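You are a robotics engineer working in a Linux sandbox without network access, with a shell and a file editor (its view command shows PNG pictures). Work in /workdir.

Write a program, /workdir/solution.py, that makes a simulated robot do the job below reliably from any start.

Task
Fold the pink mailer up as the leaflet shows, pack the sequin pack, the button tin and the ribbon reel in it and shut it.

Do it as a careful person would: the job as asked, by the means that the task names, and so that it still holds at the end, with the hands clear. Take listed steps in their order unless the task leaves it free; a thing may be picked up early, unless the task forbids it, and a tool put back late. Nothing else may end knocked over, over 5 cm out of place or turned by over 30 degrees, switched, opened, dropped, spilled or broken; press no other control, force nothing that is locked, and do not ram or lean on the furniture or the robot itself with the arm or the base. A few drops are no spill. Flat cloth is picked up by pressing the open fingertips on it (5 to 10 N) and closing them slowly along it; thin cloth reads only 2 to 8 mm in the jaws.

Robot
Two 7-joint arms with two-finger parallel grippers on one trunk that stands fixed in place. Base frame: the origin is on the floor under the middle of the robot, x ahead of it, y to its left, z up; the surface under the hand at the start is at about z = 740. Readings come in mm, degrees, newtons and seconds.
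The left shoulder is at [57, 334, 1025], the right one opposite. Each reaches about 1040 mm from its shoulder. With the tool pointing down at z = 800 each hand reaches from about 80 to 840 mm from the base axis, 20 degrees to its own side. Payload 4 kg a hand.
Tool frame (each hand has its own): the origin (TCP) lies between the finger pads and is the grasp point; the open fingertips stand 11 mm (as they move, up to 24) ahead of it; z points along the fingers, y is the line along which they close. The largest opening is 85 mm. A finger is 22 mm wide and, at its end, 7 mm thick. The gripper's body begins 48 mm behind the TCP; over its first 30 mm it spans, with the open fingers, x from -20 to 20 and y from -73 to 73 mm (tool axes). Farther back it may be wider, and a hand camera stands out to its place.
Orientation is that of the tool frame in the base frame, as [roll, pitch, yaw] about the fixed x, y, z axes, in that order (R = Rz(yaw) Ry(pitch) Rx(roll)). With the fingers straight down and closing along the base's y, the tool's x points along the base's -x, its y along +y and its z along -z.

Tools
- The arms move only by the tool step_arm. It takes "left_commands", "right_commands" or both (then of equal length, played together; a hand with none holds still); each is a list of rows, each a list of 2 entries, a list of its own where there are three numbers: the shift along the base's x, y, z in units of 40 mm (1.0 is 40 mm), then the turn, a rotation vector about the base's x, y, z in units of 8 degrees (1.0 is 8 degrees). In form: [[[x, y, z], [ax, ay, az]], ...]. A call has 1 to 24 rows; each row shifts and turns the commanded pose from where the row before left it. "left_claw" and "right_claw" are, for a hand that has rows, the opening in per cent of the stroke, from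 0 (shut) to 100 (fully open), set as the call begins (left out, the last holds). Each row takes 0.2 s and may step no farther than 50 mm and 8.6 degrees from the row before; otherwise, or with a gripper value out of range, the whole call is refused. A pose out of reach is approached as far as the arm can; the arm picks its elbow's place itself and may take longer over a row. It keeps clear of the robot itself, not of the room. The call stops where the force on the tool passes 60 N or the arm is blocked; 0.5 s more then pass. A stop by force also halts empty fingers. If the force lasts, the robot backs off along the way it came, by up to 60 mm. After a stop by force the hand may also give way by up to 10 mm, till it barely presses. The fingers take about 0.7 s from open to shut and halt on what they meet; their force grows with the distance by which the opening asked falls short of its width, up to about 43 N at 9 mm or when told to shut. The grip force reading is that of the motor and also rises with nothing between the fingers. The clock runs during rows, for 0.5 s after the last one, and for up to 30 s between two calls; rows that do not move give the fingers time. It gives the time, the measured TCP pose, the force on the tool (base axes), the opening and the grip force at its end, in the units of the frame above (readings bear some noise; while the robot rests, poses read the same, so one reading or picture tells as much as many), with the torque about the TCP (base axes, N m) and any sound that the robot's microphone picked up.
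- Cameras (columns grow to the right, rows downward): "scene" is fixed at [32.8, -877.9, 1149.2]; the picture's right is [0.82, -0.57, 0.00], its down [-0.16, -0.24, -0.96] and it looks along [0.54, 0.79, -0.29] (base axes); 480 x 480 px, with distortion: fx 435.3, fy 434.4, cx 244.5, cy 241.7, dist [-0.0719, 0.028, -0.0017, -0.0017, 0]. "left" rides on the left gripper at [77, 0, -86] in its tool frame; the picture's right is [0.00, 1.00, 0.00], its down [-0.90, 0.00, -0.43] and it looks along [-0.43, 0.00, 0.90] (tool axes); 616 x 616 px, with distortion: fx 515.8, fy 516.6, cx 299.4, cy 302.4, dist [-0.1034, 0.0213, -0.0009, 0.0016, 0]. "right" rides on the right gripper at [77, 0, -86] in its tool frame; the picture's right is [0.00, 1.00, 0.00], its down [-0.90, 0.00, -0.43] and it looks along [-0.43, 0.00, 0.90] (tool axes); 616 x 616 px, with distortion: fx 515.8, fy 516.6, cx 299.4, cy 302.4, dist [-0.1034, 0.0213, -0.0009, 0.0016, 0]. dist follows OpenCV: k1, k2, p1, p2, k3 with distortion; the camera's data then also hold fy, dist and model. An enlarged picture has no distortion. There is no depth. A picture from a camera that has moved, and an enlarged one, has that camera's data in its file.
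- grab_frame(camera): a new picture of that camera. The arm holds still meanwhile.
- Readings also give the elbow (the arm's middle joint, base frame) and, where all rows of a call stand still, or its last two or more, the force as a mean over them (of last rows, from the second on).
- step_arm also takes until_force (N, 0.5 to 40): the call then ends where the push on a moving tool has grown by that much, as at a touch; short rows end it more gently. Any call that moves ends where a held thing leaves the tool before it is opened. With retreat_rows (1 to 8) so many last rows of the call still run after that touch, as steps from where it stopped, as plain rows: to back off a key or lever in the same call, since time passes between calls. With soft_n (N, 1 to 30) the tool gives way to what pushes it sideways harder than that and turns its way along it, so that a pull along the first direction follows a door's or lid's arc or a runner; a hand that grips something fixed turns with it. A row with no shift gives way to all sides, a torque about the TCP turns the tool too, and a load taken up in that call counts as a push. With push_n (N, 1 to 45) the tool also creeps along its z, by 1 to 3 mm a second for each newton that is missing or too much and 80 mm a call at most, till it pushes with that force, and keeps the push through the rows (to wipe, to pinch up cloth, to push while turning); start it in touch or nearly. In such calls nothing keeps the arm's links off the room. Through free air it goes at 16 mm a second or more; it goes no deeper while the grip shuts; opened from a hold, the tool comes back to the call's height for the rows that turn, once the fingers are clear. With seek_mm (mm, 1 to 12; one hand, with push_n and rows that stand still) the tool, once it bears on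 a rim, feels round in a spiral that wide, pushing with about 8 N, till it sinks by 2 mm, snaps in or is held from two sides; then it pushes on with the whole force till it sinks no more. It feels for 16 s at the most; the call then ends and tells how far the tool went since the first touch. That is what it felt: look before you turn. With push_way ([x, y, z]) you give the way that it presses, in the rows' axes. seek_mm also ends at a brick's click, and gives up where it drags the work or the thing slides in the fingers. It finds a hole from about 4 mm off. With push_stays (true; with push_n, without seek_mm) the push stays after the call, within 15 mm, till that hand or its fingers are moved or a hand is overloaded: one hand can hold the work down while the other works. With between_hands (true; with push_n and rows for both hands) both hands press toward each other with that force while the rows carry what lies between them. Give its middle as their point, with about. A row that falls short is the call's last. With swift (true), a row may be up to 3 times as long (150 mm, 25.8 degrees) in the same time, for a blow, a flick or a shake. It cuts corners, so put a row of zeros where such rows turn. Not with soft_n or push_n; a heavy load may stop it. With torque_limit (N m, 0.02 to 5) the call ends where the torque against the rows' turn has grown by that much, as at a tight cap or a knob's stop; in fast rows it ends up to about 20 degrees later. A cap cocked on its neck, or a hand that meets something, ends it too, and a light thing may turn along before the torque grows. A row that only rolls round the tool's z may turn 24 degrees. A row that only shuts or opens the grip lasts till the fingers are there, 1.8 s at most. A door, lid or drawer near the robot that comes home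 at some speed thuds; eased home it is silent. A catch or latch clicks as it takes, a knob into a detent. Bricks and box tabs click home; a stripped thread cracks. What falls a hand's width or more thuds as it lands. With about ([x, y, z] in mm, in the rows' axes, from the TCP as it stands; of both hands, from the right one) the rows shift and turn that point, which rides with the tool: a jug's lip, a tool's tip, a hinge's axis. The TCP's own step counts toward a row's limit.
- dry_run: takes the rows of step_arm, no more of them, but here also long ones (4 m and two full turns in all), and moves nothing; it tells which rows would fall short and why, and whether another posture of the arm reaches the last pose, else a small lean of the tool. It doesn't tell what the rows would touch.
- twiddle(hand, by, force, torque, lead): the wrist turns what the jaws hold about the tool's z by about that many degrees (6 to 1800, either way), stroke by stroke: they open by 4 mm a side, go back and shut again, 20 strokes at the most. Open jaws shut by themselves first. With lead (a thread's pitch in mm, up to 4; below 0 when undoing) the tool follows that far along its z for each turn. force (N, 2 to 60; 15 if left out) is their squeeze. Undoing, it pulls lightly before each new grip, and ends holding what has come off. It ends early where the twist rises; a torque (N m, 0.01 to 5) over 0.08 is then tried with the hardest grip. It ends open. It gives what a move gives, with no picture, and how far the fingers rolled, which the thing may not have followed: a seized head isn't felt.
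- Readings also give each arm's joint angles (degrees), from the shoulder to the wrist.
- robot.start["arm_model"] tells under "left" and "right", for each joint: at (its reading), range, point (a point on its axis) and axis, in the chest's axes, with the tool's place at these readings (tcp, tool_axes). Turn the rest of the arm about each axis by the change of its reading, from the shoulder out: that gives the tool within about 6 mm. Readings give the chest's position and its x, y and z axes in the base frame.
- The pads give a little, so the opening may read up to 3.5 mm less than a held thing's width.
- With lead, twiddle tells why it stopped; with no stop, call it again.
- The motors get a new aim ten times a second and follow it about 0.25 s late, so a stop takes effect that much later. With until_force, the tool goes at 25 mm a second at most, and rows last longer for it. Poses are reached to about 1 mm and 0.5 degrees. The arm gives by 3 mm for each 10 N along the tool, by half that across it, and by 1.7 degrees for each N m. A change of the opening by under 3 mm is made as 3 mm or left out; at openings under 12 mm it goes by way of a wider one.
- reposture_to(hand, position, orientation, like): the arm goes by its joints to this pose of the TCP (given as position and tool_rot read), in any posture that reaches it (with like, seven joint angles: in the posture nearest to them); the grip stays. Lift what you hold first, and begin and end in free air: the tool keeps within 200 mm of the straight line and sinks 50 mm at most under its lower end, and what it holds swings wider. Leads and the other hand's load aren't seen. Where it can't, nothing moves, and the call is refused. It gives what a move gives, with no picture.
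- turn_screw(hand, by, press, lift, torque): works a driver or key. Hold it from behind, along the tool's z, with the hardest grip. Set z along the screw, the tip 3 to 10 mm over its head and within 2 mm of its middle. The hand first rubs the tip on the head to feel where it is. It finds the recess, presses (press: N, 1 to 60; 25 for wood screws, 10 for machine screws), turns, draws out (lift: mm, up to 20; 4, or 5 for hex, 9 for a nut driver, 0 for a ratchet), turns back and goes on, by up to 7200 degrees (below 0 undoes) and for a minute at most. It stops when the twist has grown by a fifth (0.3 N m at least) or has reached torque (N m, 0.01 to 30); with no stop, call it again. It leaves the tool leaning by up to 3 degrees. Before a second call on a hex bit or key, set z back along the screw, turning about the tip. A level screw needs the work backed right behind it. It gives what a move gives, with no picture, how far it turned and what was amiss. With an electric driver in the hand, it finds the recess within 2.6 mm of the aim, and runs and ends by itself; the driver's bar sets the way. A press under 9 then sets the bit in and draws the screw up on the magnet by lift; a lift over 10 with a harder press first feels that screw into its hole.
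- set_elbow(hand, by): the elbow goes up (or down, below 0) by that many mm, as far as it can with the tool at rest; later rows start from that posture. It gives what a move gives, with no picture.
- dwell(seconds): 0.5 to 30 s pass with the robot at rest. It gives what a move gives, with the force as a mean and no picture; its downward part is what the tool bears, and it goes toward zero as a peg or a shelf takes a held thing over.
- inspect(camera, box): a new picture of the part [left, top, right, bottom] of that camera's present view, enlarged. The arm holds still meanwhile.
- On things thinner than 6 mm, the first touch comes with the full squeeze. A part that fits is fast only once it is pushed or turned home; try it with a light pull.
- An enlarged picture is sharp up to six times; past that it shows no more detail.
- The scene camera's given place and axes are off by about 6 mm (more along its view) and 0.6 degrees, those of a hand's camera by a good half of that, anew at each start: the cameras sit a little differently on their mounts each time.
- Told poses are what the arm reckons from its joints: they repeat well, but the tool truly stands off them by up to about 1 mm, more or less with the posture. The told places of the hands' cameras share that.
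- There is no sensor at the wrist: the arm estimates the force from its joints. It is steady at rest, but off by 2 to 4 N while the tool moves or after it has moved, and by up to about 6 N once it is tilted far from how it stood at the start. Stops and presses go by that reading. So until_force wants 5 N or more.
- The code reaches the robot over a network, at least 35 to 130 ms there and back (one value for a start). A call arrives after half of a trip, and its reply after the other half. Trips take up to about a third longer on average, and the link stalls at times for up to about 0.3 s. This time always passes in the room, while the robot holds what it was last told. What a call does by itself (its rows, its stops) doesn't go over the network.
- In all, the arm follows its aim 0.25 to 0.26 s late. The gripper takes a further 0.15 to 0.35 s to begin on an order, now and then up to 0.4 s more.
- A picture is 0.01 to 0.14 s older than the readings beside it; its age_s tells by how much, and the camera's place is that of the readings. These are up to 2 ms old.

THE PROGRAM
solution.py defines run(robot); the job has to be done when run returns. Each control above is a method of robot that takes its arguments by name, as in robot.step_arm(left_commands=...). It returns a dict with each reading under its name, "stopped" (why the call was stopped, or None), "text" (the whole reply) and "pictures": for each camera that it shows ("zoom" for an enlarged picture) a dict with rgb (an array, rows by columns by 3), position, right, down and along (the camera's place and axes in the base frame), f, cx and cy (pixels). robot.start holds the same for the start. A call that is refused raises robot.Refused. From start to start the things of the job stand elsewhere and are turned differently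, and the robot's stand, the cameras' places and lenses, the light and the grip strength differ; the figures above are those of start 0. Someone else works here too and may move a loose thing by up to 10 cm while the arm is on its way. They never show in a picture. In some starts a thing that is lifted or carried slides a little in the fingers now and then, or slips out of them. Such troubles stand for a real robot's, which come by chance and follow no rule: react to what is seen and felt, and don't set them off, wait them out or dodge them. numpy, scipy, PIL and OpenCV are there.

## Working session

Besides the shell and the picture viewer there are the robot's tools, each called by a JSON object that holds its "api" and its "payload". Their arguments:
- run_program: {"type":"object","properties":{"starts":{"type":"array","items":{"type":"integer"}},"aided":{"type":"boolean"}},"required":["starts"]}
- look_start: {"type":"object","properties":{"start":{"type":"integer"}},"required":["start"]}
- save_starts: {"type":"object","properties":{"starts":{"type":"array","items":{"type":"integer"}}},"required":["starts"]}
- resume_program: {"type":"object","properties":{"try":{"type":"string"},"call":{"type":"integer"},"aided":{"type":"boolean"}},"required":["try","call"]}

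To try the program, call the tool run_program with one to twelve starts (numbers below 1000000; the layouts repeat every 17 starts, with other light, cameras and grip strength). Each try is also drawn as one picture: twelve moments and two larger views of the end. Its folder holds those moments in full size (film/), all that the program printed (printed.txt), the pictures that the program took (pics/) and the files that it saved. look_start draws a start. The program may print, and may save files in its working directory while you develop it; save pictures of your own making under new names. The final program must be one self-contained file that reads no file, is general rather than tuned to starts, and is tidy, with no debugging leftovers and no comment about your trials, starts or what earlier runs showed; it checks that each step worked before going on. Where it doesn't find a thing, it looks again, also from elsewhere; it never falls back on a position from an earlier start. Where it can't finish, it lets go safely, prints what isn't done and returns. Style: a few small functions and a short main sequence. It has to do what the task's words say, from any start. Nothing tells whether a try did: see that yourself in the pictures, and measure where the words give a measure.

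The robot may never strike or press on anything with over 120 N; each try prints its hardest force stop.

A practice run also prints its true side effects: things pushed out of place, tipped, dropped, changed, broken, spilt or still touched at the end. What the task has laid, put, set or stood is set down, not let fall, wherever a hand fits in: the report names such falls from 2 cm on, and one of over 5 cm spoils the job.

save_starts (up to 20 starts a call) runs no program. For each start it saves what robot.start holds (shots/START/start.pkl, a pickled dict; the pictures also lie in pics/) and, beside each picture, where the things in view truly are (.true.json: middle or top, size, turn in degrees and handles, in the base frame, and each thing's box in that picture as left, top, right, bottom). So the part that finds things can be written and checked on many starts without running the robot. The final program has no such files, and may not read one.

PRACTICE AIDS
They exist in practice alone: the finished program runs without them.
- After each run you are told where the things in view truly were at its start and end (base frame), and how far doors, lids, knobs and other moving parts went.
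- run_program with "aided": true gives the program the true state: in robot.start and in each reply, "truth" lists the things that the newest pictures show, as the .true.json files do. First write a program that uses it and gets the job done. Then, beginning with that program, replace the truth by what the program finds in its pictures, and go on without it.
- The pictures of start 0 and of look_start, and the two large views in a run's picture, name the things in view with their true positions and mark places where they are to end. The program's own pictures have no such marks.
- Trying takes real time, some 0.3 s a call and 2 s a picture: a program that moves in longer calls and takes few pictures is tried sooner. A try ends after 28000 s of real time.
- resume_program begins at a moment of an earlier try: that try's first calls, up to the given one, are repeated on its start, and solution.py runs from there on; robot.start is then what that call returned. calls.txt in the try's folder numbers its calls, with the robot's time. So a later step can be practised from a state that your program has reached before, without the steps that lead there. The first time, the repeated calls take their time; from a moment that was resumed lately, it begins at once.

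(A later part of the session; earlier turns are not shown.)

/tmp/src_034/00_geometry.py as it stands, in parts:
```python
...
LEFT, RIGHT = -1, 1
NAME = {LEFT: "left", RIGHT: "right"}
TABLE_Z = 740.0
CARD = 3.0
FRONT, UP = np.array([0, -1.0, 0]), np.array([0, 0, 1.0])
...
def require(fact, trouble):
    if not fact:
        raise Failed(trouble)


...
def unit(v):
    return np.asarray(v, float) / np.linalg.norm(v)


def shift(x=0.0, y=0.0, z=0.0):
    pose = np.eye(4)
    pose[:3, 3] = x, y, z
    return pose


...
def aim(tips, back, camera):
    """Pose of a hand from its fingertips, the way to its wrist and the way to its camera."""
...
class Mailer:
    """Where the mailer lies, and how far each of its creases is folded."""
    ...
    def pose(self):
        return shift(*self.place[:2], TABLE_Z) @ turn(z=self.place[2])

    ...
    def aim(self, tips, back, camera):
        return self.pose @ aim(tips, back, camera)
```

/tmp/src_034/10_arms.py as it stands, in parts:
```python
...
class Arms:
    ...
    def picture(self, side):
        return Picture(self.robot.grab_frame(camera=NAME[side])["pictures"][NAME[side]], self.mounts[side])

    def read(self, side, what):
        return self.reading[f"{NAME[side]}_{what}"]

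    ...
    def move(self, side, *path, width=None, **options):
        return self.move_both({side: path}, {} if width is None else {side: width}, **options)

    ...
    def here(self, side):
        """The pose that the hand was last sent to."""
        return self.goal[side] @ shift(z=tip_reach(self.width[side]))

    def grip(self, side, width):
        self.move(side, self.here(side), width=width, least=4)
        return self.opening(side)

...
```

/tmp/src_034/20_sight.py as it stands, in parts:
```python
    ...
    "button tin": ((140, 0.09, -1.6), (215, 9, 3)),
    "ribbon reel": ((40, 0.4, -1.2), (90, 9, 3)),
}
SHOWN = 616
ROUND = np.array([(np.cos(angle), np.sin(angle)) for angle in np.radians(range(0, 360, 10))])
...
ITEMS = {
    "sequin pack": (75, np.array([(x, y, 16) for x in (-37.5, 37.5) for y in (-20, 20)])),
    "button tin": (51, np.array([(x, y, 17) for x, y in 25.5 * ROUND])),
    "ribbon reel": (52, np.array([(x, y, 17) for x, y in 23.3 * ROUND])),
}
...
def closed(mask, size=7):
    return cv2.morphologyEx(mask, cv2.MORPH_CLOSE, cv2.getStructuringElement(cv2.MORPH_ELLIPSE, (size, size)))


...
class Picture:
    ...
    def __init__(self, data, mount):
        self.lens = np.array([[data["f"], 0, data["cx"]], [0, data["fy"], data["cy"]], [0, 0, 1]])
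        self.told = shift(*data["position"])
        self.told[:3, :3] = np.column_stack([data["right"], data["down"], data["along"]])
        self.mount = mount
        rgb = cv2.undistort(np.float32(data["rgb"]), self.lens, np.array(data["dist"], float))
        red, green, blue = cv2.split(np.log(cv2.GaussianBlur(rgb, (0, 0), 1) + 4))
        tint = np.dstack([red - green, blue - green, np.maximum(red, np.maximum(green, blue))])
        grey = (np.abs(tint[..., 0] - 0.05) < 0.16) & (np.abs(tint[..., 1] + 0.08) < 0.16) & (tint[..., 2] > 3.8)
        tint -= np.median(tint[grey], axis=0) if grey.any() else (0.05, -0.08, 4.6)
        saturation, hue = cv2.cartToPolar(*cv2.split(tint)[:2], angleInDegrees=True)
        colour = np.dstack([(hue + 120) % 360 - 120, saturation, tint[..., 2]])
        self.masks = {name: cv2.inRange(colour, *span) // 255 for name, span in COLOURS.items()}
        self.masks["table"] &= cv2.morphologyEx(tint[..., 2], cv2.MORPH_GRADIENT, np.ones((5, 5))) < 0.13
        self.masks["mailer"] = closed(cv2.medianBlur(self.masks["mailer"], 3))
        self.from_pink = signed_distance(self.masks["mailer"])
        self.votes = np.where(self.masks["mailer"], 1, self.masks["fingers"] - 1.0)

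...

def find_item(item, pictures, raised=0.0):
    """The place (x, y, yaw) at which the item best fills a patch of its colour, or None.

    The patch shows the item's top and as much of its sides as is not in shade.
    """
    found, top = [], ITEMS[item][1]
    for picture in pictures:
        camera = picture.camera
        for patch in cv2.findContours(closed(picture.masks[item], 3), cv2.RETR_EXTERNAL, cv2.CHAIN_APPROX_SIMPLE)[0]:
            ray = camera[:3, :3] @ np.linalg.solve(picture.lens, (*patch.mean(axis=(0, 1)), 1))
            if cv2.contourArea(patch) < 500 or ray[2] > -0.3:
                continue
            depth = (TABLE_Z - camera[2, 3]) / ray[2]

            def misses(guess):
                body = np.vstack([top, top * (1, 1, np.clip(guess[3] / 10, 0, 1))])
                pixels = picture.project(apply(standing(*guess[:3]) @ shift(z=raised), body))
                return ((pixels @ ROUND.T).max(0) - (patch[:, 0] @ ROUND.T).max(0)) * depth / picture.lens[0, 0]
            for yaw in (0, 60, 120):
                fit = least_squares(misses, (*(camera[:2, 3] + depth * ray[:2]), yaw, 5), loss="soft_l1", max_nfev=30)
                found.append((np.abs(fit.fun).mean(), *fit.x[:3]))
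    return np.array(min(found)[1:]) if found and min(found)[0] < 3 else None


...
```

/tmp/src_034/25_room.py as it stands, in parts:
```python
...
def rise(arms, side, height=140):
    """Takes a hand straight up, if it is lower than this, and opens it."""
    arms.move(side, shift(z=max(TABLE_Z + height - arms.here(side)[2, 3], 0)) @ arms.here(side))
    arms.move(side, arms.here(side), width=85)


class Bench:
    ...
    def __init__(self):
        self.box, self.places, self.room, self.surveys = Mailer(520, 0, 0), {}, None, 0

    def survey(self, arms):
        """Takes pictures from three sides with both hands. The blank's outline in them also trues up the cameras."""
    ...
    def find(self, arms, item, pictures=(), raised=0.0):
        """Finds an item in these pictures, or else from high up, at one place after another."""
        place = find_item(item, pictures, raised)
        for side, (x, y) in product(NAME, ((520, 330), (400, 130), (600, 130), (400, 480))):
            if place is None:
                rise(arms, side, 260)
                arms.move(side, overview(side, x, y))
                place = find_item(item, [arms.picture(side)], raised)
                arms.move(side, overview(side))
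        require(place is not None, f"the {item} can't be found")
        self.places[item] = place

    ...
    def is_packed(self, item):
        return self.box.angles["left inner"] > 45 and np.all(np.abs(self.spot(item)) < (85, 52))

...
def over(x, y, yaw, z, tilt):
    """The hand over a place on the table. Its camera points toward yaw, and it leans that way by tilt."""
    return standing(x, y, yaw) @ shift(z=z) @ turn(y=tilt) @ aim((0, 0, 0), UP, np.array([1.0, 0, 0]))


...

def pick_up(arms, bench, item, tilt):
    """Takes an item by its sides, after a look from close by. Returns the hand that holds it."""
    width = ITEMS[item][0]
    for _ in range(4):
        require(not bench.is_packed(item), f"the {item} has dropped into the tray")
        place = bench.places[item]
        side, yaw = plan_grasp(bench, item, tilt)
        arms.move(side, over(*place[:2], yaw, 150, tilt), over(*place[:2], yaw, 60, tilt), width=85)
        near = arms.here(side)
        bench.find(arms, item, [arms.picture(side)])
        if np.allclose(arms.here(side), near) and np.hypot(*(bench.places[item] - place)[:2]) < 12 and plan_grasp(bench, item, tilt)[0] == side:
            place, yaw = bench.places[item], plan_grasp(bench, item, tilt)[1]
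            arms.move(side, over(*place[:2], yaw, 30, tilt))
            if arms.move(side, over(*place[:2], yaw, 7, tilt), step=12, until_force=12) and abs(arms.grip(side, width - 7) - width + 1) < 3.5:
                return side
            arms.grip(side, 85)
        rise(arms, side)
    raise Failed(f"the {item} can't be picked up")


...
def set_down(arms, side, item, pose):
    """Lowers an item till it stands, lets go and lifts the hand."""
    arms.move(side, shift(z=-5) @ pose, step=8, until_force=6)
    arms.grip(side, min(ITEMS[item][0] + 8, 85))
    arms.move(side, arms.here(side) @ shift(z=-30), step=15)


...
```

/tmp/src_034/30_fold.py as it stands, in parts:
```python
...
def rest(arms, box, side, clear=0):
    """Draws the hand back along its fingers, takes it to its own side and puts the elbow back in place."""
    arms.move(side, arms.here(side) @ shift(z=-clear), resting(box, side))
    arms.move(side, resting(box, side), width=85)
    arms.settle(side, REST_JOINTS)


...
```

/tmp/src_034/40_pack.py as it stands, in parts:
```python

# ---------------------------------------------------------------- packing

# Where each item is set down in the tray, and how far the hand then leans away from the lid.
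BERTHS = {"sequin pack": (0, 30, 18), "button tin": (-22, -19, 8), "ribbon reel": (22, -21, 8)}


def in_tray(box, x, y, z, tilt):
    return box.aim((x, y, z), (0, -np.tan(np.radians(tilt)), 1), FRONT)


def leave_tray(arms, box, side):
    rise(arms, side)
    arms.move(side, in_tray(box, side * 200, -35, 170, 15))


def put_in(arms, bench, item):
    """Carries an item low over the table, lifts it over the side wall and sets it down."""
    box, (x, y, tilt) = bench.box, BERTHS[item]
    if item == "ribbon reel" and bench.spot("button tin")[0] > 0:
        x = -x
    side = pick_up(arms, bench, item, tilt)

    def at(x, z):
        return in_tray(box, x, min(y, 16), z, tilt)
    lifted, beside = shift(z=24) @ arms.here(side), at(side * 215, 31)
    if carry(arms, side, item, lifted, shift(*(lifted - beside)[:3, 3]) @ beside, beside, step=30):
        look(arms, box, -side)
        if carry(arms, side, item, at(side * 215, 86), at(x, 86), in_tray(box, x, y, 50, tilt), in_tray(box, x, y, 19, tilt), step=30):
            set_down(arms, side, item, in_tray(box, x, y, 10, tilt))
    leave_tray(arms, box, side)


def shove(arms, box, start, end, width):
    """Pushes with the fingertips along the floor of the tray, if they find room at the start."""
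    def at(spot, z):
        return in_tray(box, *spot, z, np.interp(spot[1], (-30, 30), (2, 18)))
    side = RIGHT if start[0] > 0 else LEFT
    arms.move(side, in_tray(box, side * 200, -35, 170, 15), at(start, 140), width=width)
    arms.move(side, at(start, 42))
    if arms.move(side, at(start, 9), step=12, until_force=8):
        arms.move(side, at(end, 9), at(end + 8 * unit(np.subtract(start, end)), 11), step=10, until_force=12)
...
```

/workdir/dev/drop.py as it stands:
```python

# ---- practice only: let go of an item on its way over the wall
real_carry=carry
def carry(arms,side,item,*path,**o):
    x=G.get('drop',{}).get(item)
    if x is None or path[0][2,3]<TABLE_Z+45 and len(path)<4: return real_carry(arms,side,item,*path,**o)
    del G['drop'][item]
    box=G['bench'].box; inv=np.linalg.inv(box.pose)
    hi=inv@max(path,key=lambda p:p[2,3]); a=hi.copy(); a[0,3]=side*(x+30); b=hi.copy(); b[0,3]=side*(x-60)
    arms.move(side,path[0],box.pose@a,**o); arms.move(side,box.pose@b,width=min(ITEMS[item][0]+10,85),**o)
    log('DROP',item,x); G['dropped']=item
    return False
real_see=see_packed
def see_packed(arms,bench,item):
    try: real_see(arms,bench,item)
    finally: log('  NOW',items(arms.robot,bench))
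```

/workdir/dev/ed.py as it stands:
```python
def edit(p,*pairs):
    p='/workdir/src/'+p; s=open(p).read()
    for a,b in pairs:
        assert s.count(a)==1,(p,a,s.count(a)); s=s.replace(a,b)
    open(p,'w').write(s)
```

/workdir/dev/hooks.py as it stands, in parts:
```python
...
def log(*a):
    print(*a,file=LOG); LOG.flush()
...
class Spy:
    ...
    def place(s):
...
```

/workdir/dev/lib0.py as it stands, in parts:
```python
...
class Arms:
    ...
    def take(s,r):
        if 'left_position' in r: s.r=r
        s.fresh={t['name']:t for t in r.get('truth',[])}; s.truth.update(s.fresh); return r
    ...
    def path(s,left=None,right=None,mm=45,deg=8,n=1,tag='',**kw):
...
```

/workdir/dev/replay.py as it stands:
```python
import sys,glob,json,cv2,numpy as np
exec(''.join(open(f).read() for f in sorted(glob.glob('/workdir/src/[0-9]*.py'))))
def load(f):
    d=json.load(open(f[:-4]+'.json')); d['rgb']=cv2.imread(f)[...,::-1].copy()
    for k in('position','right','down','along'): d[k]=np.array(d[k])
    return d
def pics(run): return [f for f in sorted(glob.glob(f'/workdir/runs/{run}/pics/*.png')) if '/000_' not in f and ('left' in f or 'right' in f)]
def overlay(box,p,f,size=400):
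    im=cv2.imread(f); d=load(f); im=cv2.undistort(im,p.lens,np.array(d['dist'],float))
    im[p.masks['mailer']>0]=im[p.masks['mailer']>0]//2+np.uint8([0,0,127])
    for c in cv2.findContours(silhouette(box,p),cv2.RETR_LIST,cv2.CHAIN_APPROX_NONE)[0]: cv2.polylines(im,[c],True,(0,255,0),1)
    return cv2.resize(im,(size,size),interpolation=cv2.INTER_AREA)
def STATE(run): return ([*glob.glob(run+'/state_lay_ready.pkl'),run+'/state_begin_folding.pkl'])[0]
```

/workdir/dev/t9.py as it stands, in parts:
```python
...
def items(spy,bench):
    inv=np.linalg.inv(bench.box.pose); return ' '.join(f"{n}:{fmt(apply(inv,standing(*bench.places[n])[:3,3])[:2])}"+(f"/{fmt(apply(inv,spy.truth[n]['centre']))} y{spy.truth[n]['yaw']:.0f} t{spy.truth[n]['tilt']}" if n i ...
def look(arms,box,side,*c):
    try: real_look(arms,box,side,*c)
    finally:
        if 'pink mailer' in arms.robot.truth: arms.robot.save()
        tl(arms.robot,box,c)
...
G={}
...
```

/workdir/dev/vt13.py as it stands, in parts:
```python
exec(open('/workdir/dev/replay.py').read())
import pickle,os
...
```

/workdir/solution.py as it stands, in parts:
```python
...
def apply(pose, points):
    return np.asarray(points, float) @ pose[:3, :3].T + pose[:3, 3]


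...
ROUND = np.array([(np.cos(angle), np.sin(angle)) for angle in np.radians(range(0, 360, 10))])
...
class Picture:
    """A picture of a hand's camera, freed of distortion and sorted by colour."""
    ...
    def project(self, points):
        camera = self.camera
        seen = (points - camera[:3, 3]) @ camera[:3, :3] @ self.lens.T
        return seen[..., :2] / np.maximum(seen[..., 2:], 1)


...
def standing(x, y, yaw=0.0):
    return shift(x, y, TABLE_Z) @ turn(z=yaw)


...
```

{"api": "resume_program", "payload": {"try": "033_start40", "call": 231, "aided": true}}

```text
start 40: the program ran to its end; ended at 916 s after 373 calls; force stops 0; side effects: ribbon reel was dropped, not set down; ribbon reel was let fall 8 cm into its place; picture: runs/036_start40/film.png
truly, at the start (base frame, mm): pink mailer middle [458.0, 122.0, 741.0], turned -114.0 degrees; sequin pack middle [465.0, 469.0, 748.0], turned 137.0 degrees; pink mailer inside top [461.0, 120.0, 743.0], turned -114.0 degrees; button tin middle [476.0, -306.0, 748.0], turned -144.0 degrees; ribbon reel middle [294.0, -208.0, 748.0], turned 9.0 degrees; leaflet middle [682.0, -322.0, 873.0], turned -91.0 degrees; pink mailer right lid wing middle [579.0, -51.0, 741.0], turned to 0.0 degrees (shut 90.0, open 0.0); pink mailer right back ear middle [491.0, -25.0, 741.0], turned to 0.0 degrees (shut 90.0, open 0.0); pink mailer right inner wall middle [378.0, -60.0, 741.0], turned to 0.0 degrees (shut 90.0, open 0.0); pink mailer left outer wall middle [510.0, 241.0, 741.0], turned to -0.0 degrees (shut 90.0, open 0.0); pink mailer right wall top middle [392.0, -29.0, 741.0], turned to 0.0 degrees (shut 90.0, open 0.0); pink mailer left wall top middle [524.0, 273.0, 741.0],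 turned to 0.0 degrees (shut 90.0, open 0.0); pink mailer left front ear middle [425.0, 269.0, 741.0], turned to -0.0 degrees (shut 90.0, open 0.0); pink mailer left inner wall middle [538.0, 305.0, 741.0], turned to 0.0 degrees (shut 90.0, open 0.0); pink mailer right outer wall middle [406.0, 3.0, 741.0], turned to -0.0 degrees (shut 90.0, open 0.0); pink mailer left back ear middle [588.0, 197.0, 741.0], turned to 0.0 degrees (shut 90.0, open 0.0)
truly, at the end (base frame, mm): pink mailer middle [475.0, 123.0, 741.0], turned -89.0 degrees; sequin pack middle [508.0, 124.0, 751.0], turned -89.0 degrees; pink mailer inside top [479.0, 123.0, 743.0], turned -89.0 degrees; button tin middle [454.0, 178.0, 751.0], turned -147.0 degrees; ribbon reel middle [451.0, -32.0, 748.0], turned -150.0 degrees; pink mailer tuck flap middle [535.0, 124.0, 947.0], turned to 0.1 degrees (shut 90.0, open 0.0); pink mailer left lid wing middle [531.0, 235.0, 863.0], turned to 4.7 degrees (shut 90.0, open 0.0); pink mailer lid middle [535.0, 124.0, 862.0], turned to 0.5 degrees (shut 90.0, open 0.0); leaflet middle [682.0, -322.0, 873.0], turned -91.0 degrees; pink mailer left wall top middle [473.0, 218.0, 805.0], turned to 89.6 degrees (shut 90.0, open 0.0); pink mailer left outer wall middle [473.0, 222.0, 773.0], turned to 89.6 degrees (shut 90.0, open 0.0); pink mailer left inner wall middle [473.0, 215.0, 774.0], turned to 89.8 degrees (shut 90.0, open 0.0)
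truly, parts that move: pink mailer right lid wing turns from 90 (shut) to 0 (open) degrees: 0 at the start, 0 to 0.3 on the way, 0.3 at the end; pink mailer right back ear turns from 90 (shut) to 0 (open) degrees: 0 at the start, -13.2 to 136.7 on the way, 89.5 at the end; pink mailer right inner wall turns from 90 (shut) to 0 (open) degrees: 0 at the start, 0 to 107.1 on the way, 88.1 at the end; pink mailer left outer wall turns from 90 (shut) to 0 (open) degrees: -0 at the start, -0 to 90.4 on the way, 89.6 at the end; pink mailer right wall top turns from 90 (shut) to 0 (open) degrees: 0 at the start, -0.4 to 97.8 on the way, 91.3 at the end; pink mailer left wall top turns from 90 (shut) to 0 (open) degrees: 0 at the start, -0.3 to 98.8 on the way, 89.6 at the end; pink mailer left front ear turns from 90 (shut) to 0 (open) degrees: -0 at the start, -22.4 to 142.5 on the way, 89.5 at the end; pink mailer left inner wall turns from 90 (shut) to 0 (open) degrees: 0 at the start, 0 to 107.4 on the way, 89.8 at the end
Stopped, because the ribbon reel can't be found. Not done: pack the ribbon reel, fold the tuck flap and the left wing, shut the lid.
```

```bash
cd /workdir; grep "DROP\|NOW\|FAILED\|STAGE" runs/036_start40/log.txt | cut -c1-200 | uniq | head -30; python3 - <<'E'
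import glob,cv2,numpy as np,re
L=open('/workdir/runs/036_start40/log.txt').read()
fs=sorted(glob.glob('/workdir/runs/036_start40/pics/*.png')); print(len(fs)); 
import os
n=[int(os.path.basename(f)[:3]) for f in fs]
k=[i for i in range(2,len(fs)) if n[i]-n[i-2]==2 and 'right' in fs[i]]
print([n[i] for i in k])
ims=[cv2.resize(cv2.imread(fs[i]),(300,300),interpolation=cv2.INTER_AREA) for j in k[:7:2]+[k[-1]] for i in (j-1,j)]
ims=(ims+[0*ims[0]]*10)[:10]
cv2.imwrite('/tmp/o.png',np.vstack([np.hstack(ims[0::2]),np.hstack(ims[1::2])]))
E
```

```text
STAGE pack sequin pack after call 0
DROP sequin pack 100
  NOW sequin pack:-178,12/-179,13,8 y-89 t180 button tin:429,-11/429,-10,8 y-144 t0 ribbon reel:325,-189/326,-189,8 y9 t0
FAILED pack sequin pack Failed("the sequin pack isn't in the tray")
  NOW sequin pack:2,31/-0,33,11 y-88 t180 button tin:429,-11/429,-10,8 y-144 t0 ribbon reel:325,-190/326,-189,8 y9 t0
  NOW sequin pack:-2,32/-0,34,11 y-89 t180 button tin:428,-11/429,-10,8 y-144 t0 ribbon reel:325,-190/326,-189,8 y9 t0
STAGE pack button tin after call 62
DROP button tin 100
  NOW sequin pack:-2,33/-0,34,11 y-89 t180 button tin:250,-20/251,-19,8 y-144 t0 ribbon reel:325,-189/326,-189,8 y9 t0
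FAILED pack button tin Failed("the button tin isn't in the tray")
  NOW sequin pack:-2,33/-0,34,11 y-89 t180 button tin:-20,-20/-22,-19,11 y-142 t0 ribbon reel:325,-189/326,-189,8 y9 t0
  NOW sequin pack:-2,33/-0,34,11 y-89 t180 button tin:-52,-18/-56,-19,11 y-147 t0 ribbon reel:325,-189/326,-189,8 y9 t0
STAGE pack ribbon reel after call 124
DROP ribbon reel 100
  NOW sequin pack:-2,32/-0,34,11 y-89 t180 button tin:-52,-18/-56,-19,11 y-147 t0 ribbon reel:329,-193/154,-27,8 y-150 t180
FAILED pack ribbon reel Failed("the ribbon reel can't be found")
75
[293, 322, 337, 358, 386, 402, 424]
```

View /tmp/o.png

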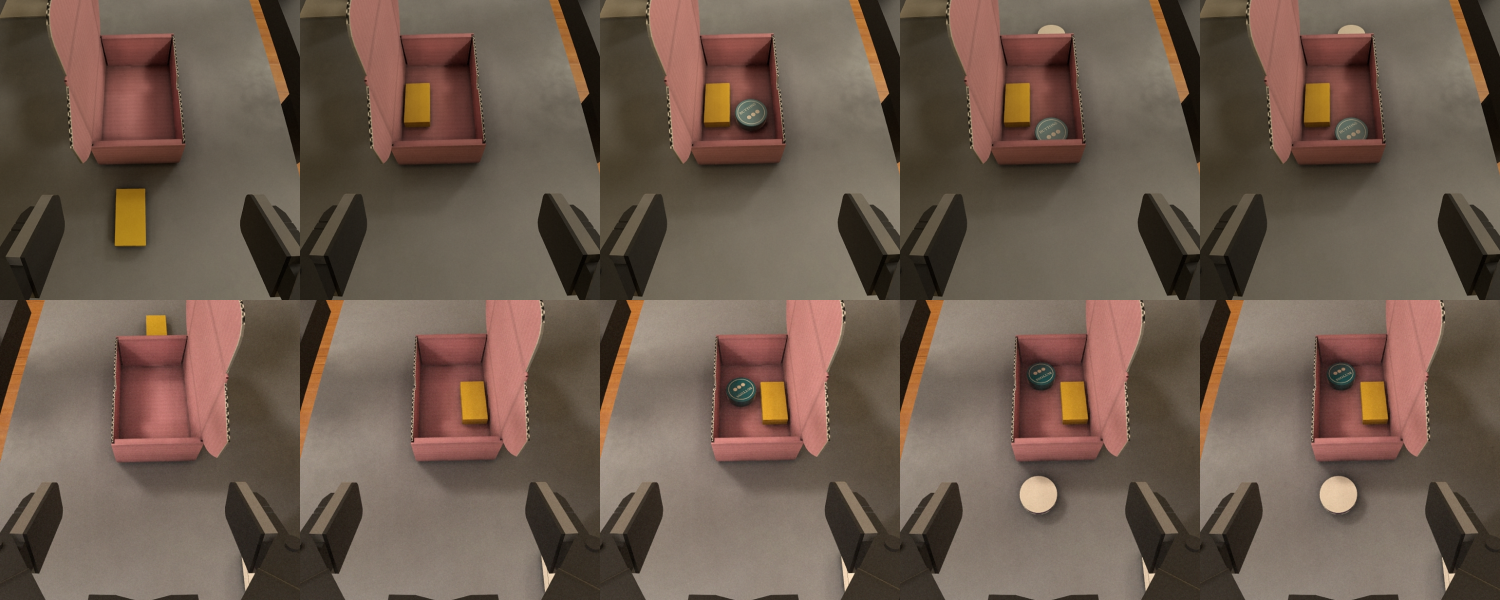

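```bash
cd /workdir; mkdir -p keep; cp /tmp/solution_034.py keep/solution_034.py; printf 'def run(robot):\n    robot.dwell(seconds=1)\n' > solution.py; sed -n 294,301p runs/032_start29/calls.txt
```

```text
294 527.9 s step_arm
295 533.9 s step_arm
296 538.4 s step_arm
297 539.6 s step_arm
298 540.9 s step_arm
299 542.5 s step_arm
300 545.9 s step_arm
301 546.8 s step_arm
```

{"api": "resume_program", "payload": {"try": "032_start29", "call": 266}}

```text
start 29: the program ran to its end; ended at 483 s after 1 calls; force stops 0; side effects: trim mailer right roll is still touched; trim mailer left inner is still touched; picture: runs/037_start29/film.png
truly, at the start (base frame, mm): pink mailer middle [488.0, 87.0, 741.0], turned 165.0 degrees; sequin pack middle [324.0, 274.0, 748.0], turned 64.0 degrees; pink mailer inside top [487.0, 83.0, 743.0], turned 165.0 degrees; button tin middle [273.0, -185.0, 748.0], turned 52.0 degrees; ribbon reel middle [433.0, -253.0, 748.0], turned -156.0 degrees; pink mailer front wall middle [512.0, 174.0, 741.0], turned to 0.0 degrees (shut 90.0, open 0.0); pink mailer right front ear middle [395.0, 205.0, 741.0], turned to -0.0 degrees (shut 90.0, open 0.0); pink mailer right outer wall middle [363.0, 121.0, 741.0], turned to -0.0 degrees (shut 90.0, open 0.0); pink mailer left front ear middle [629.0, 141.0, 741.0], turned to -0.0 degrees (shut 90.0, open 0.0); pink mailer tuck flap middle [419.0, -168.0, 741.0], turned to -0.0 degrees (shut 90.0, open 0.0); pink mailer lid middle [441.0, -86.0, 741.0], turned to -0.0 degrees (shut 90.0, open 0.0); pink mailer right wall top middle [329.0, 130.0, 741.0], turned to 0.0 degrees (shut 90.0, open 0.0); pink mailer right inner wall middle [296.0, 139.0, 741.0], turned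 to 0.0 degrees (shut 90.0, open 0.0); pink mailer left lid wing middle [548.0, -116.0, 741.0], turned to 0.0 degrees (shut 90.0, open 0.0); pink mailer right lid wing middle [335.0, -58.0, 741.0], turned to 0.0 degrees (shut 90.0, open 0.0); pink mailer back wall middle [465.0, 0.0, 741.0], turned to -0.0 degrees (shut 90.0, open 0.0)
truly, at the end (base frame, mm): pink mailer middle [476.0, 119.0, 741.0], turned -90.0 degrees; sequin pack middle [278.0, 309.0, 748.0], turned 65.0 degrees; pink mailer inside top [480.0, 119.0, 743.0], turned -90.0 degrees; button tin middle [273.0, -185.0, 748.0], turned 52.0 degrees; ribbon reel middle [433.0, -253.0, 748.0], turned -156.0 degrees; pink mailer right wall top middle [476.0, 24.0, 804.0], turned to 90.3 degrees (shut 90.0, open 0.0); pink mailer left inner wall middle [476.0, 235.0, 841.0], turned to 2.5 degrees (shut 90.0, open 0.0); pink mailer left wall top middle [476.0, 231.0, 807.0], turned to 3.0 degrees (shut 90.0, open 0.0); pink mailer right inner wall middle [476.0, 27.0, 773.0], turned to 89.9 degrees (shut 90.0, open 0.0); pink mailer right outer wall middle [476.0, 21.0, 773.0], turned to 90.4 degrees (shut 90.0, open 0.0); pink mailer right front ear middle [443.0, 24.0, 772.0], turned to 90.1 degrees (shut 90.0, open 0.0); pink mailer right back ear middle [510.0, 24.0, 773.0], turned to 90.1 degrees (shut 90.0, open 0.0); pink mailer right lid wing middle [539.0, 8.0, 863.0], turned to 0.2 degrees (shut 90.0, open 0.0); pink mailer left outer wall middle [476.0, 224.0, 772.0], turned to 77.5 degrees (shut 90.0, open 0.0); pink mailer left front ear middle [443.0, 214.0, 772.0], turned to 88.4 degrees (shut 90.0, open 0.0); pink mailer left back ear middle [510.0, 214.0, 773.0], turned to 88.2 degrees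 (shut 90.0, open 0.0)
truly, parts that move: pink mailer front wall turns from 90 (shut) to 0 (open) degrees: 0 at the start, -0.1 to 144.1 on the way, 88.4 at the end; pink mailer right front ear turns from 90 (shut) to 0 (open) degrees: -0 at the start, -21.2 to 142 on the way, 90.1 at the end; pink mailer right outer wall turns from 90 (shut) to 0 (open) degrees: -0 at the start, -0.2 to 90.4 on the way, 90.4 at the end; pink mailer left front ear turns from 90 (shut) to 0 (open) degrees: -0 at the start, -21.2 to 141.1 on the way, 88.4 at the end; pink mailer tuck flap turns from 90 (shut) to 0 (open) degrees: -0 at the start, -0 to 0.1 on the way, 0.1 at the end; pink mailer lid turns from 90 (shut) to 0 (open) degrees: -0 at the start, -0.1 to 3.5 on the way, 0.6 at the end; pink mailer right wall top turns from 90 (shut) to 0 (open) degrees: 0 at the start, -0.3 to 97.6 on the way, 90.3 at the end; pink mailer right inner wall turns from 90 (shut) to 0 (open) degrees: 0 at the start, 0 to 111.2 on the way, 89.9 at the end
```

{"api": "resume_program", "payload": {"try": "032_start29", "call": 299}}

```text
start 29: the program ran to its end; ended at 546 s after 1 calls; force stops 0; side effects: sequin pack was dropped, not set down; sequin pack was let fall 8 cm into its place; picture: runs/038_start29/film.png
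truly, at the start (base frame, mm): pink mailer middle [488.0, 87.0, 741.0], turned 165.0 degrees; sequin pack middle [324.0, 274.0, 748.0], turned 64.0 degrees; pink mailer inside top [487.0, 83.0, 743.0], turned 165.0 degrees; button tin middle [273.0, -185.0, 748.0], turned 52.0 degrees; ribbon reel middle [433.0, -253.0, 748.0], turned -156.0 degrees; pink mailer front wall middle [512.0, 174.0, 741.0], turned to 0.0 degrees (shut 90.0, open 0.0); pink mailer right front ear middle [395.0, 205.0, 741.0], turned to -0.0 degrees (shut 90.0, open 0.0); pink mailer right outer wall middle [363.0, 121.0, 741.0], turned to -0.0 degrees (shut 90.0, open 0.0); pink mailer left front ear middle [629.0, 141.0, 741.0], turned to -0.0 degrees (shut 90.0, open 0.0); pink mailer tuck flap middle [419.0, -168.0, 741.0], turned to -0.0 degrees (shut 90.0, open 0.0); pink mailer lid middle [441.0, -86.0, 741.0], turned to -0.0 degrees (shut 90.0, open 0.0); pink mailer right wall top middle [329.0, 130.0, 741.0], turned to 0.0 degrees (shut 90.0, open 0.0); pink mailer right inner wall middle [296.0, 139.0, 741.0], turned to 0.0 degrees (shut 90.0, open 0.0); pink mailer left lid wing middle [548.0, -116.0, 741.0], turned to 0.0 degrees (shut 90.0, open 0.0); pink mailer right lid wing middle [335.0, -58.0, 741.0], turned to 0.0 degrees (shut 90.0, open 0.0); pink mailer back wall middle [465.0, 0.0, 741.0], turned to -0.0 degrees (shut 90.0, open 0.0)
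truly, at the end (base frame, mm): pink mailer middle [478.0, 122.0, 741.0], turned -90.0 degrees; sequin pack middle [506.0, 122.0, 751.0], turned -92.0 degrees; pink mailer inside top [482.0, 122.0, 743.0], turned -90.0 degrees; button tin middle [273.0, -185.0, 748.0], turned 52.0 degrees; ribbon reel middle [433.0, -253.0, 748.0], turned -156.0 degrees; pink mailer left lid wing middle [535.0, 232.0, 863.0], turned to 5.0 degrees (shut 90.0, open 0.0); pink mailer left wall top middle [478.0, 217.0, 805.0], turned to 90.3 degrees (shut 90.0, open 0.0); pink mailer left front ear middle [444.0, 217.0, 772.0], turned to 89.5 degrees (shut 90.0, open 0.0); pink mailer left outer wall middle [478.0, 220.0, 773.0], turned to 89.6 degrees (shut 90.0, open 0.0); pink mailer left inner wall middle [478.0, 213.0, 773.0], turned to 89.0 degrees (shut 90.0, open 0.0); pink mailer left back ear middle [511.0, 217.0, 772.0], turned to 89.5 degrees (shut 90.0, open 0.0); pink mailer right lid wing middle [538.0, 11.0, 863.0], turned to 0.2 degrees (shut 90.0, open 0.0); pink mailer right wall top middle [478.0, 27.0, 804.0], turned to 91.0 degrees (shut 90.0, open 0.0); pink mailer lid middle [538.0, 122.0, 862.0], turned to 0.5 degrees (shut 90.0, open 0.0); pink mailer front wall middle [418.0, 122.0, 773.0], turned to 89.4 degrees (shut 90.0, open 0.0); pink mailer tuck flap middle [538.0, 122.0, 947.0], turned to 0.1 degrees (shut 90.0, open 0.0)
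truly, parts that move: pink mailer front wall turns from 90 (shut) to 0 (open) degrees: 0 at the start, 0 to 89.4 on the way, 89.4 at the end; pink mailer right front ear turns from 90 (shut) to 0 (open) degrees: -0 at the start, -0 to 90.1 on the way, 89.5 at the end; pink mailer right outer wall turns from 90 (shut) to 0 (open) degrees: -0 at the start, -0 to 90.4 on the way, 89.6 at the end; pink mailer left front ear turns from 90 (shut) to 0 (open) degrees: -0 at the start, -0 to 90 on the way, 89.5 at the end; pink mailer tuck flap turns from 90 (shut) to 0 (open) degrees: -0 at the start, -0 to 0.1 on the way, 0.1 at the end; pink mailer lid turns from 90 (shut) to 0 (open) degrees: -0 at the start, -0 to 0.5 on the way, 0.5 at the end; pink mailer right wall top turns from 90 (shut) to 0 (open) degrees: 0 at the start, 0 to 91.4 on the way, 91 at the end; pink mailer right inner wall turns from 90 (shut) to 0 (open) degrees: 0 at the start, 0 to 89.9 on the way, 88.3 at the end
```

```bash
cd /workdir; cp keep/solution_034.py solution.py; cat > /tmp/t.py <<'E'
exec(open('/workdir/dev/replay.py').read().replace("exec(''.join(open(f).read() for f in sorted(glob.glob('/workdir/src/[0-9]*.py'))))","exec(''.join(open(f).read() for f in sorted(glob.glob('/workdir/src/[0-9]*.py'))).replace('        self.masks = {','        self.colour=colour\\n        self.masks = {'))"))
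for f in pics('036_start40')[-48:][:14]:
    p=Picture(load(f),np.zeros(6)); px=p.project(apply(standing(451,-32),np.array([(x,y,17) for x,y in 14*ROUND])))
    if np.abs(px-308).max()<300:
        c=p.colour[np.int32(px[:,1]),np.int32(px[:,0])]; print(f[-14:],np.round(np.median(c,0),2),np.round(c.std(0),2))
for f in pics('033_start49')[:6]:
    p=Picture(load(f),np.zeros(6)); m=p.colour[...,2]>0.5
    m&=(p.masks['mailer']==0)&(p.colour[...,1]<0.4)
    if m.sum()>500: print(f[-14:],m.sum(),np.round(np.percentile(p.colour[m],[10,50,90],axis=0).T,2).tolist())
E
python3 /tmp/t.py
```

```text
s/411_left.png [2.77 0.32 0.15] [25.81  0.19  0.26]
s/422_left.png [0.2  0.31 0.41] [31.45  0.17  0.18]
s/423_left.png [1.29 0.32 0.42] [31.62  0.17  0.18]
/424_right.png [-69.46   0.08   0.56] [4.54 0.   0.02]
s/433_left.png [-61.02   0.11   0.45] [2.68 0.01 0.02]
s/439_left.png [-55.44   0.06   0.65] [3.43 0.   0.02]
/449_right.png [-59.56   0.08   0.37] [3.56 0.   0.02]
/454_right.png [-76.4    0.08   0.56] [5.49 0.   0.01]
/459_right.png [-6.293e+01  4.000e-02  5.200e-01] [6.31 0.   0.01]
s/004_left.png 11239 [[-73.39, -71.48, -60.54], [0.06, 0.26, 0.27], [0.5, 0.51, 0.73]]
/005_right.png 5050 [[-68.39, -65.08, -62.65], [0.07, 0.07, 0.08], [0.5, 0.51, 0.53]]
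s/008_left.png 5536 [[-43.87, -39.86, -35.71], [0.13, 0.21, 0.27], [0.66, 0.73, 0.77]]
s/011_left.png 8026 [[-50.27, -46.04, -42.83], [0.27, 0.33, 0.37], [0.53, 0.58, 0.61]]
/012_right.png 753 [[-65.95, -58.77, -56.99], [0.07, 0.08, 0.08], [0.54, 0.61, 0.62]]
```

```bash
cd /workdir; cat > /tmp/e.py <<'E'
exec(open('/workdir/dev/ed.py').read())
edit('20_sight.py',
('''    "ribbon reel": ((40, 0.4, -1.2), (90, 9, 3)),
''','''    "ribbon reel": ((40, 0.4, -1.2), (90, 9, 3)),
    "underside": ((-120, 0, 0), (240, 0.19, 3)),
'''),
('''        self.masks["table"] &= cv2.morphologyEx(tint[..., 2], cv2.MORPH_GRADIENT, np.ones((5, 5))) < 0.13
''','''        for plain in ("table", "underside"):
            self.masks[plain] &= cv2.morphologyEx(tint[..., 2], cv2.MORPH_GRADIENT, np.ones((5, 5))) < 0.13
'''),
('''def find_item(item, pictures, raised=0.0):
    """The place (x, y, yaw) at which the item best fills a patch of its colour, or None.
''','''def find_item(item, colours, pictures, raised=0.0):
    """The place (x, y, yaw) at which the item best fills a patch of one of these colours, or None.
'''),
('''    for picture in pictures:
        camera = picture.camera
        for patch in cv2.findContours(closed(picture.masks[item], 3), cv2.RETR_EXTERNAL, cv2.CHAIN_APPROX_SIMPLE)[0]:
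''','''    for picture, colour in product(pictures, colours):
        camera = picture.camera
        for patch in cv2.findContours(closed(picture.masks[colour], 3), cv2.RETR_LIST, cv2.CHAIN_APPROX_SIMPLE)[0]:
'''),
("if cv2.contourArea(patch) < 500 or","if -cv2.contourArea(patch, oriented=True) < 500 or"))
edit('25_room.py',
('''        self.box, self.places, self.room, self.surveys = Mailer(520, 0, 0), {}, None, 0
''','''        self.box, self.places, self.room, self.surveys = Mailer(520, 0, 0), {}, None, 0
        self.colours = {item: {item} for item in ITEMS}
'''),
("place = find_item(item, pictures, raised)","place = find_item(item, self.colours[item], pictures, raised)"),
("place = find_item(item, [arms.picture(side)], raised)","place = find_item(item, self.colours[item], [arms.picture(side)], raised)"),
('''def pick_up(arms, bench, item, tilt):
    """Takes an item by its sides, after a look from close by. Returns the hand that holds it."""
    width = ITEMS[item][0]
''','''def take(arms, side, item, pose):
    """Lowers the open hand round an item and closes it. True if the item is then between the fingers."""
    width, opening = ITEMS[item][0], arms.width[side]
    if arms.move(side, pose, step=12, until_force=12) and abs(arms.grip(side, width - 7) - width + 1) < 3.5:
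        return True
    arms.grip(side, opening)
    return False


def pick_up(arms, bench, item, tilt):
    """Takes an item by its sides, after a look from close by. Returns the hand that holds it."""
'''),
('''        require(not bench.is_packed(item), f"the {item} has dropped into the tray")
''','''        require(not bench.is_packed(item), f"the {item} has slipped into the tray")
'''),
('''            if arms.move(side, over(*place[:2], yaw, 7, tilt), step=12, until_force=12) and abs(arms.grip(side, width - 7) - width + 1) < 3.5:
                return side
            arms.grip(side, 85)
''','''            if take(arms, side, item, over(*place[:2], yaw, 7, tilt)):
                return side
'''))
open('/workdir/src/40_pack.py','w').write('''

# ---------------------------------------------------------------- packing

# Where each item is set down in the tray, and how far the hand then leans away from the lid.
BERTHS = {"sequin pack": (0, 30, 18), "button tin": (-22, -19, 8), "ribbon reel": (22, -21, 8)}


def in_tray(box, x, y, z, tilt):
    return box.aim((x, y, z), (0, -np.tan(np.radians(tilt)), 1), FRONT)


def by_tray(box, side):
    return in_tray(box, side * 200, -35, 170, 15)


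def leave_tray(arms, bench, side, item):
    """Takes the hand out of the way, and looks where the mailer and the item now lie."""
    rise(arms, side)
    arms.move(side, by_tray(bench.box, side))
    for hand in NAME:
        rest(arms, bench.box, hand)
    look(arms, bench.box, LEFT)
    bench.find(arms, item, [arms.picture(hand) for hand in NAME], CARD)


def lower_in(arms, bench, side, item, *path):
    """Carries an item along a path to its berth and sets it down. False if it slips; it may then lie upside down."""
    box, (x, y, tilt) = bench.box, BERTHS[item]
    held = carry(arms, side, item, *path, in_tray(box, x, y, 19, tilt))
    if held:
        set_down(arms, side, item, in_tray(box, x, y, 10, tilt))
    else:
        bench.colours[item].add("underside")
    return held


def put_in(arms, bench, item):
    """Carries an item low over the table and lifts it over the side wall. True if it has been set down in the tray."""
    box, (x, y, tilt) = bench.box, BERTHS[item]
    side = pick_up(arms, bench, item, tilt)

    def at(x, z):
        return in_tray(box, x, min(y, 16), z, tilt)
    lifted, beside = shift(z=24) @ arms.here(side), at(side * 215, 31)
    done = carry(arms, side, item, lifted, shift(*(lifted - beside)[:3, 3]) @ beside, beside, step=30)
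    if done:
        look(arms, box, -side)
        done = lower_in(arms, bench, side, item, at(side * 215, 86), at(x, 86), in_tray(box, x, y, 50, tilt))
    leave_tray(arms, bench, side, item)
    return done


def put_right(arms, bench, item):
    """Takes up an item that has slipped into the tray. True if it has then been set down in its berth."""
    box, x, (_, y, tilt) = bench.box, bench.spot(item)[0], BERTHS[item]
    side = RIGHT if x > 10 else LEFT
    arms.move(side, by_tray(box, side), in_tray(box, x, min(y, 16), 140, tilt), width=ITEMS[item][0] + 10)
    arms.move(side, in_tray(box, x, y, 50, tilt))
    done = take(arms, side, item, in_tray(box, x, y, 10, tilt)) and lower_in(arms, bench, side, item, in_tray(box, x, y, 28, tilt))
    leave_tray(arms, bench, side, item)
    return done


def shove(arms, bench, item, start, end, width=0):
    """Pushes an item with the fingertips along the floor or, if they come down on it, drags it by its top."""
    def at(spot, z):
        return in_tray(bench.box, *spot, z, np.interp(spot[1], (-30, 30), (2, 18)))
    side = RIGHT if start[0] > 0 else LEFT
    arms.move(side, by_tray(bench.box, side), at(start, 140), width=width)
    arms.move(side, at(start, 42))
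    if arms.move(side, at(start, 9), step=12, until_force=8):
        arms.move(side, at(end, 9), at(end + 8 * unit(np.subtract(start, end)), 11), step=10, until_force=12)
    else:
        top = arms.here(side)[2, 3] - TABLE_Z
        arms.move(side, at(start, top - 3), at(end, top - 3), step=8)
    leave_tray(arms, bench, side, item)


def stow(arms, bench, item):
    """Makes room for the next item. The pack is pushed back, the tin aside: the hand can't get so near a wall while it holds them."""
    x, y = bench.spot(item)
    if item == "sequin pack":
        x = np.clip(x, -33, 33)
        shove(arms, bench, item, (x, max(y - 48, -34)), (x, 4), 30)
    if item == "button tin":
        y = np.clip(y, -30, 20)
        shove(arms, bench, item, (x + 43, y), (-20, y))


def work_loose(arms, bench, item):
    """Drags an item that lies in or at the tray to where the fingers fit round it: to its berth, or away from the wall."""
    if item == "sequin pack" and bench.is_packed(item):
        stow(arms, bench, item)
    for _ in range(6):
        spot = bench.spot(item)
        if bench.is_packed(item):
            start, way = np.clip(spot, (-50, -40), (50, 30)), BERTHS[item][:2] - spot
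        else:
            start, way = spot + 10 * unit(spot), spot / min(max(np.abs(spot) / (185, 105)), 1) - spot
        if np.all(np.abs(way) < (4, 7)):
            return
        shove(arms, bench, item, start, start + way)


def pack(arms, bench, item):
    for _ in range(4):
        work_loose(arms, bench, item)
        if (put_right if bench.is_packed(item) else put_in)(arms, bench, item):
            break
    require(bench.is_packed(item), f"the {item} isn't in the tray")
    stow(arms, bench, item)
    require(bench.is_packed(item), f"the {item} isn't in the tray")
''')
E
python3 /tmp/e.py
cat > dev/drop.py <<'E'

# ---- practice only: let go of an item on its way over the wall; take it out again and repeat
real_carry=carry
def carry(arms,side,item,*path,**o):
    x=G.get('now')
    if x is None or max(p[2,3] for p in path)<TABLE_Z+70: return real_carry(arms,side,item,*path,**o)
    G['now']=None
    box=G['bench'].box; inv=np.linalg.inv(box.pose)
    hi=inv@max(path,key=lambda p:p[2,3]); a=hi.copy(); a[0,3]=side*(x+40); b=hi.copy(); b[0,3]=side*max(x-50,-10)
    arms.move(side,path[0],box.pose@a,**o); arms.move(side,box.pose@b,width=min(ITEMS[item][0]+10,85),**o)
    log('DROP',item,x)
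    return False
real_leave=leave_tray
def leave_tray(arms,bench,side,item):
    import sys
    try: real_leave(arms,bench,side,item)
    finally: log('  NOW',sys._getframe(1).f_code.co_name,items(arms.robot,bench).split(item+':')[1].split(' button')[0].split(' ribbon')[0])
real_pack=pack
def pack(arms,bench,item):
    todo=G.get('drop',{}).get(item,[])
    while todo:
        G['now']=todo.pop(0)
        for _ in range(4):
            work_loose(arms, bench, item)
            if (put_right if bench.is_packed(item) else put_in)(arms, bench, item): break
        else: log('GAVE UP'); break
        log('SEATED')
        if not todo: break
        box=bench.box; x,y,tilt=BERTHS[item]; side=LEFT if item=='sequin pack' else RIGHT
        arms.move(side,by_tray(box,side),in_tray(box,x,min(y,16),140,tilt),width=ITEMS[item][0]+10); arms.move(side,in_tray(box,x,y,50,tilt))
        take(arms,side,item,in_tray(box,x,y,10,tilt))
        arms.move(side,in_tray(box,x,y,50,tilt),in_tray(box,x,min(y,16),86,tilt),in_tray(box,side*235,0,86,tilt),in_tray(box,side*235,0,16,tilt))
        set_down(arms,side,item,in_tray(box,side*235,0,7,tilt)); real_leave(arms,bench,side,item)
    if item in G.get('drop',{}) and bench.is_packed(item): stow(arms,bench,item)
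    else: real_pack(arms,bench,item)
E
cat dev/t8.py dev/drop.py > dev/t9.py; dev/build.sh dev/t9.py
cat > dev/resume.txt <<'E'
G.update(skip='pack sequin pack',state='/workdir/runs/033_start40/state_pack_sequin_pack.pkl',stop='fold_lid_left',drop={'sequin pack':[135,80,60,20],'button tin':[120,80,60,20],'ribbon reel':[120,100,80,60,20]})
E
```

```text
(no output)
```

{"api": "resume_program", "payload": {"try": "033_start40", "call": 231, "aided": true}}

```text
start 40: the program ran to its end; ended at 1365 s after 667 calls; force stops 0; side effects: none; picture: runs/039_start40/film.png
truly, at the start (base frame, mm): pink mailer middle [458.0, 122.0, 741.0], turned -114.0 degrees; sequin pack middle [465.0, 469.0, 748.0], turned 137.0 degrees; pink mailer inside top [461.0, 120.0, 743.0], turned -114.0 degrees; button tin middle [476.0, -306.0, 748.0], turned -144.0 degrees; ribbon reel middle [294.0, -208.0, 748.0], turned 9.0 degrees; leaflet middle [682.0, -322.0, 873.0], turned -91.0 degrees; pink mailer right lid wing middle [579.0, -51.0, 741.0], turned to 0.0 degrees (shut 90.0, open 0.0); pink mailer right back ear middle [491.0, -25.0, 741.0], turned to 0.0 degrees (shut 90.0, open 0.0); pink mailer right inner wall middle [378.0, -60.0, 741.0], turned to 0.0 degrees (shut 90.0, open 0.0); pink mailer left outer wall middle [510.0, 241.0, 741.0], turned to -0.0 degrees (shut 90.0, open 0.0); pink mailer right wall top middle [392.0, -29.0, 741.0], turned to 0.0 degrees (shut 90.0, open 0.0); pink mailer left wall top middle [524.0, 273.0, 741.0], turned to 0.0 degrees (shut 90.0, open 0.0); pink mailer left front ear middle [425.0, 269.0, 741.0], turned to -0.0 degrees (shut 90.0, open 0.0); pink mailer left inner wall middle [538.0, 305.0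, 741.0], turned to 0.0 degrees (shut 90.0, open 0.0); pink mailer right outer wall middle [406.0, 3.0, 741.0], turned to -0.0 degrees (shut 90.0, open 0.0); pink mailer left back ear middle [588.0, 197.0, 741.0], turned to 0.0 degrees (shut 90.0, open 0.0)
truly, at the end (base frame, mm): pink mailer middle [489.0, -195.0, 741.0], turned -89.0 degrees; sequin pack middle [478.0, 39.0, 748.0], turned -88.0 degrees; pink mailer inside top [493.0, -195.0, 743.0], turned -89.0 degrees; button tin middle [476.0, -320.0, 748.0], turned -145.0 degrees; ribbon reel middle [294.0, -208.0, 748.0], turned 9.0 degrees; pink mailer left lid wing middle [544.0, -83.0, 863.0], turned to 4.9 degrees (shut 90.0, open 0.0); pink mailer left wall top middle [487.0, -100.0, 804.0], turned to 92.8 degrees (shut 90.0, open 0.0); pink mailer tuck flap middle [549.0, -193.0, 947.0], turned to 0.1 degrees (shut 90.0, open 0.0); pink mailer left outer wall middle [487.0, -96.0, 773.0], turned to 89.6 degrees (shut 90.0, open 0.0); pink mailer left inner wall middle [487.0, -103.0, 773.0], turned to 86.5 degrees (shut 90.0, open 0.0); pink mailer lid middle [549.0, -193.0, 862.0], turned to 0.1 degrees (shut 90.0, open 0.0); pink mailer front wall middle [430.0, -196.0, 773.0], turned to 89.5 degrees (shut 90.0, open 0.0); pink mailer back wall middle [548.0, -193.0, 773.0], turned to 89.6 degrees (shut 90.0, open 0.0); pink mailer right wall top middle [491.0, -290.0, 804.0], turned to 91.2 degrees (shut 90.0, open 0.0); pink mailer right lid wing middle [551.0, -304.0, 863.0], turned to 0.2 degrees (shut 90.0, open 0.0); pink mailer right inner wall middle [491.0, -286.0, 773.0], turned to 88.1 degrees (shut 90.0, open 0.0)
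truly, parts that move: pink mailer right lid wing turns from 90 (shut) to 0 (open) degrees: 0 at the start, 0 to 0.3 on the way, 0.2 at the end; pink mailer right back ear turns from 90 (shut) to 0 (open) degrees: 0 at the start, 0 to 89.5 on the way, 89.5 at the end; pink mailer right inner wall turns from 90 (shut) to 0 (open) degrees: 0 at the start, 0 to 88.1 on the way, 88.1 at the end; pink mailer left outer wall turns from 90 (shut) to 0 (open) degrees: -0 at the start, -0 to 90.3 on the way, 89.6 at the end; pink mailer right wall top turns from 90 (shut) to 0 (open) degrees: 0 at the start, 0 to 91.3 on the way, 91.2 at the end; pink mailer left wall top turns from 90 (shut) to 0 (open) degrees: 0 at the start, 0 to 94.5 on the way, 92.8 at the end; pink mailer left front ear turns from 90 (shut) to 0 (open) degrees: -0 at the start, -0 to 89.8 on the way, 89.5 at the end; pink mailer left inner wall turns from 90 (shut) to 0 (open) degrees: 0 at the start, 0 to 89.8 on the way, 86.5 at the end
Stopped, because a hand has run into something. Not done: pack the sequin pack, pack the button tin, pack the ribbon reel, fold the tuck flap and the left wing, shut the lid.
```

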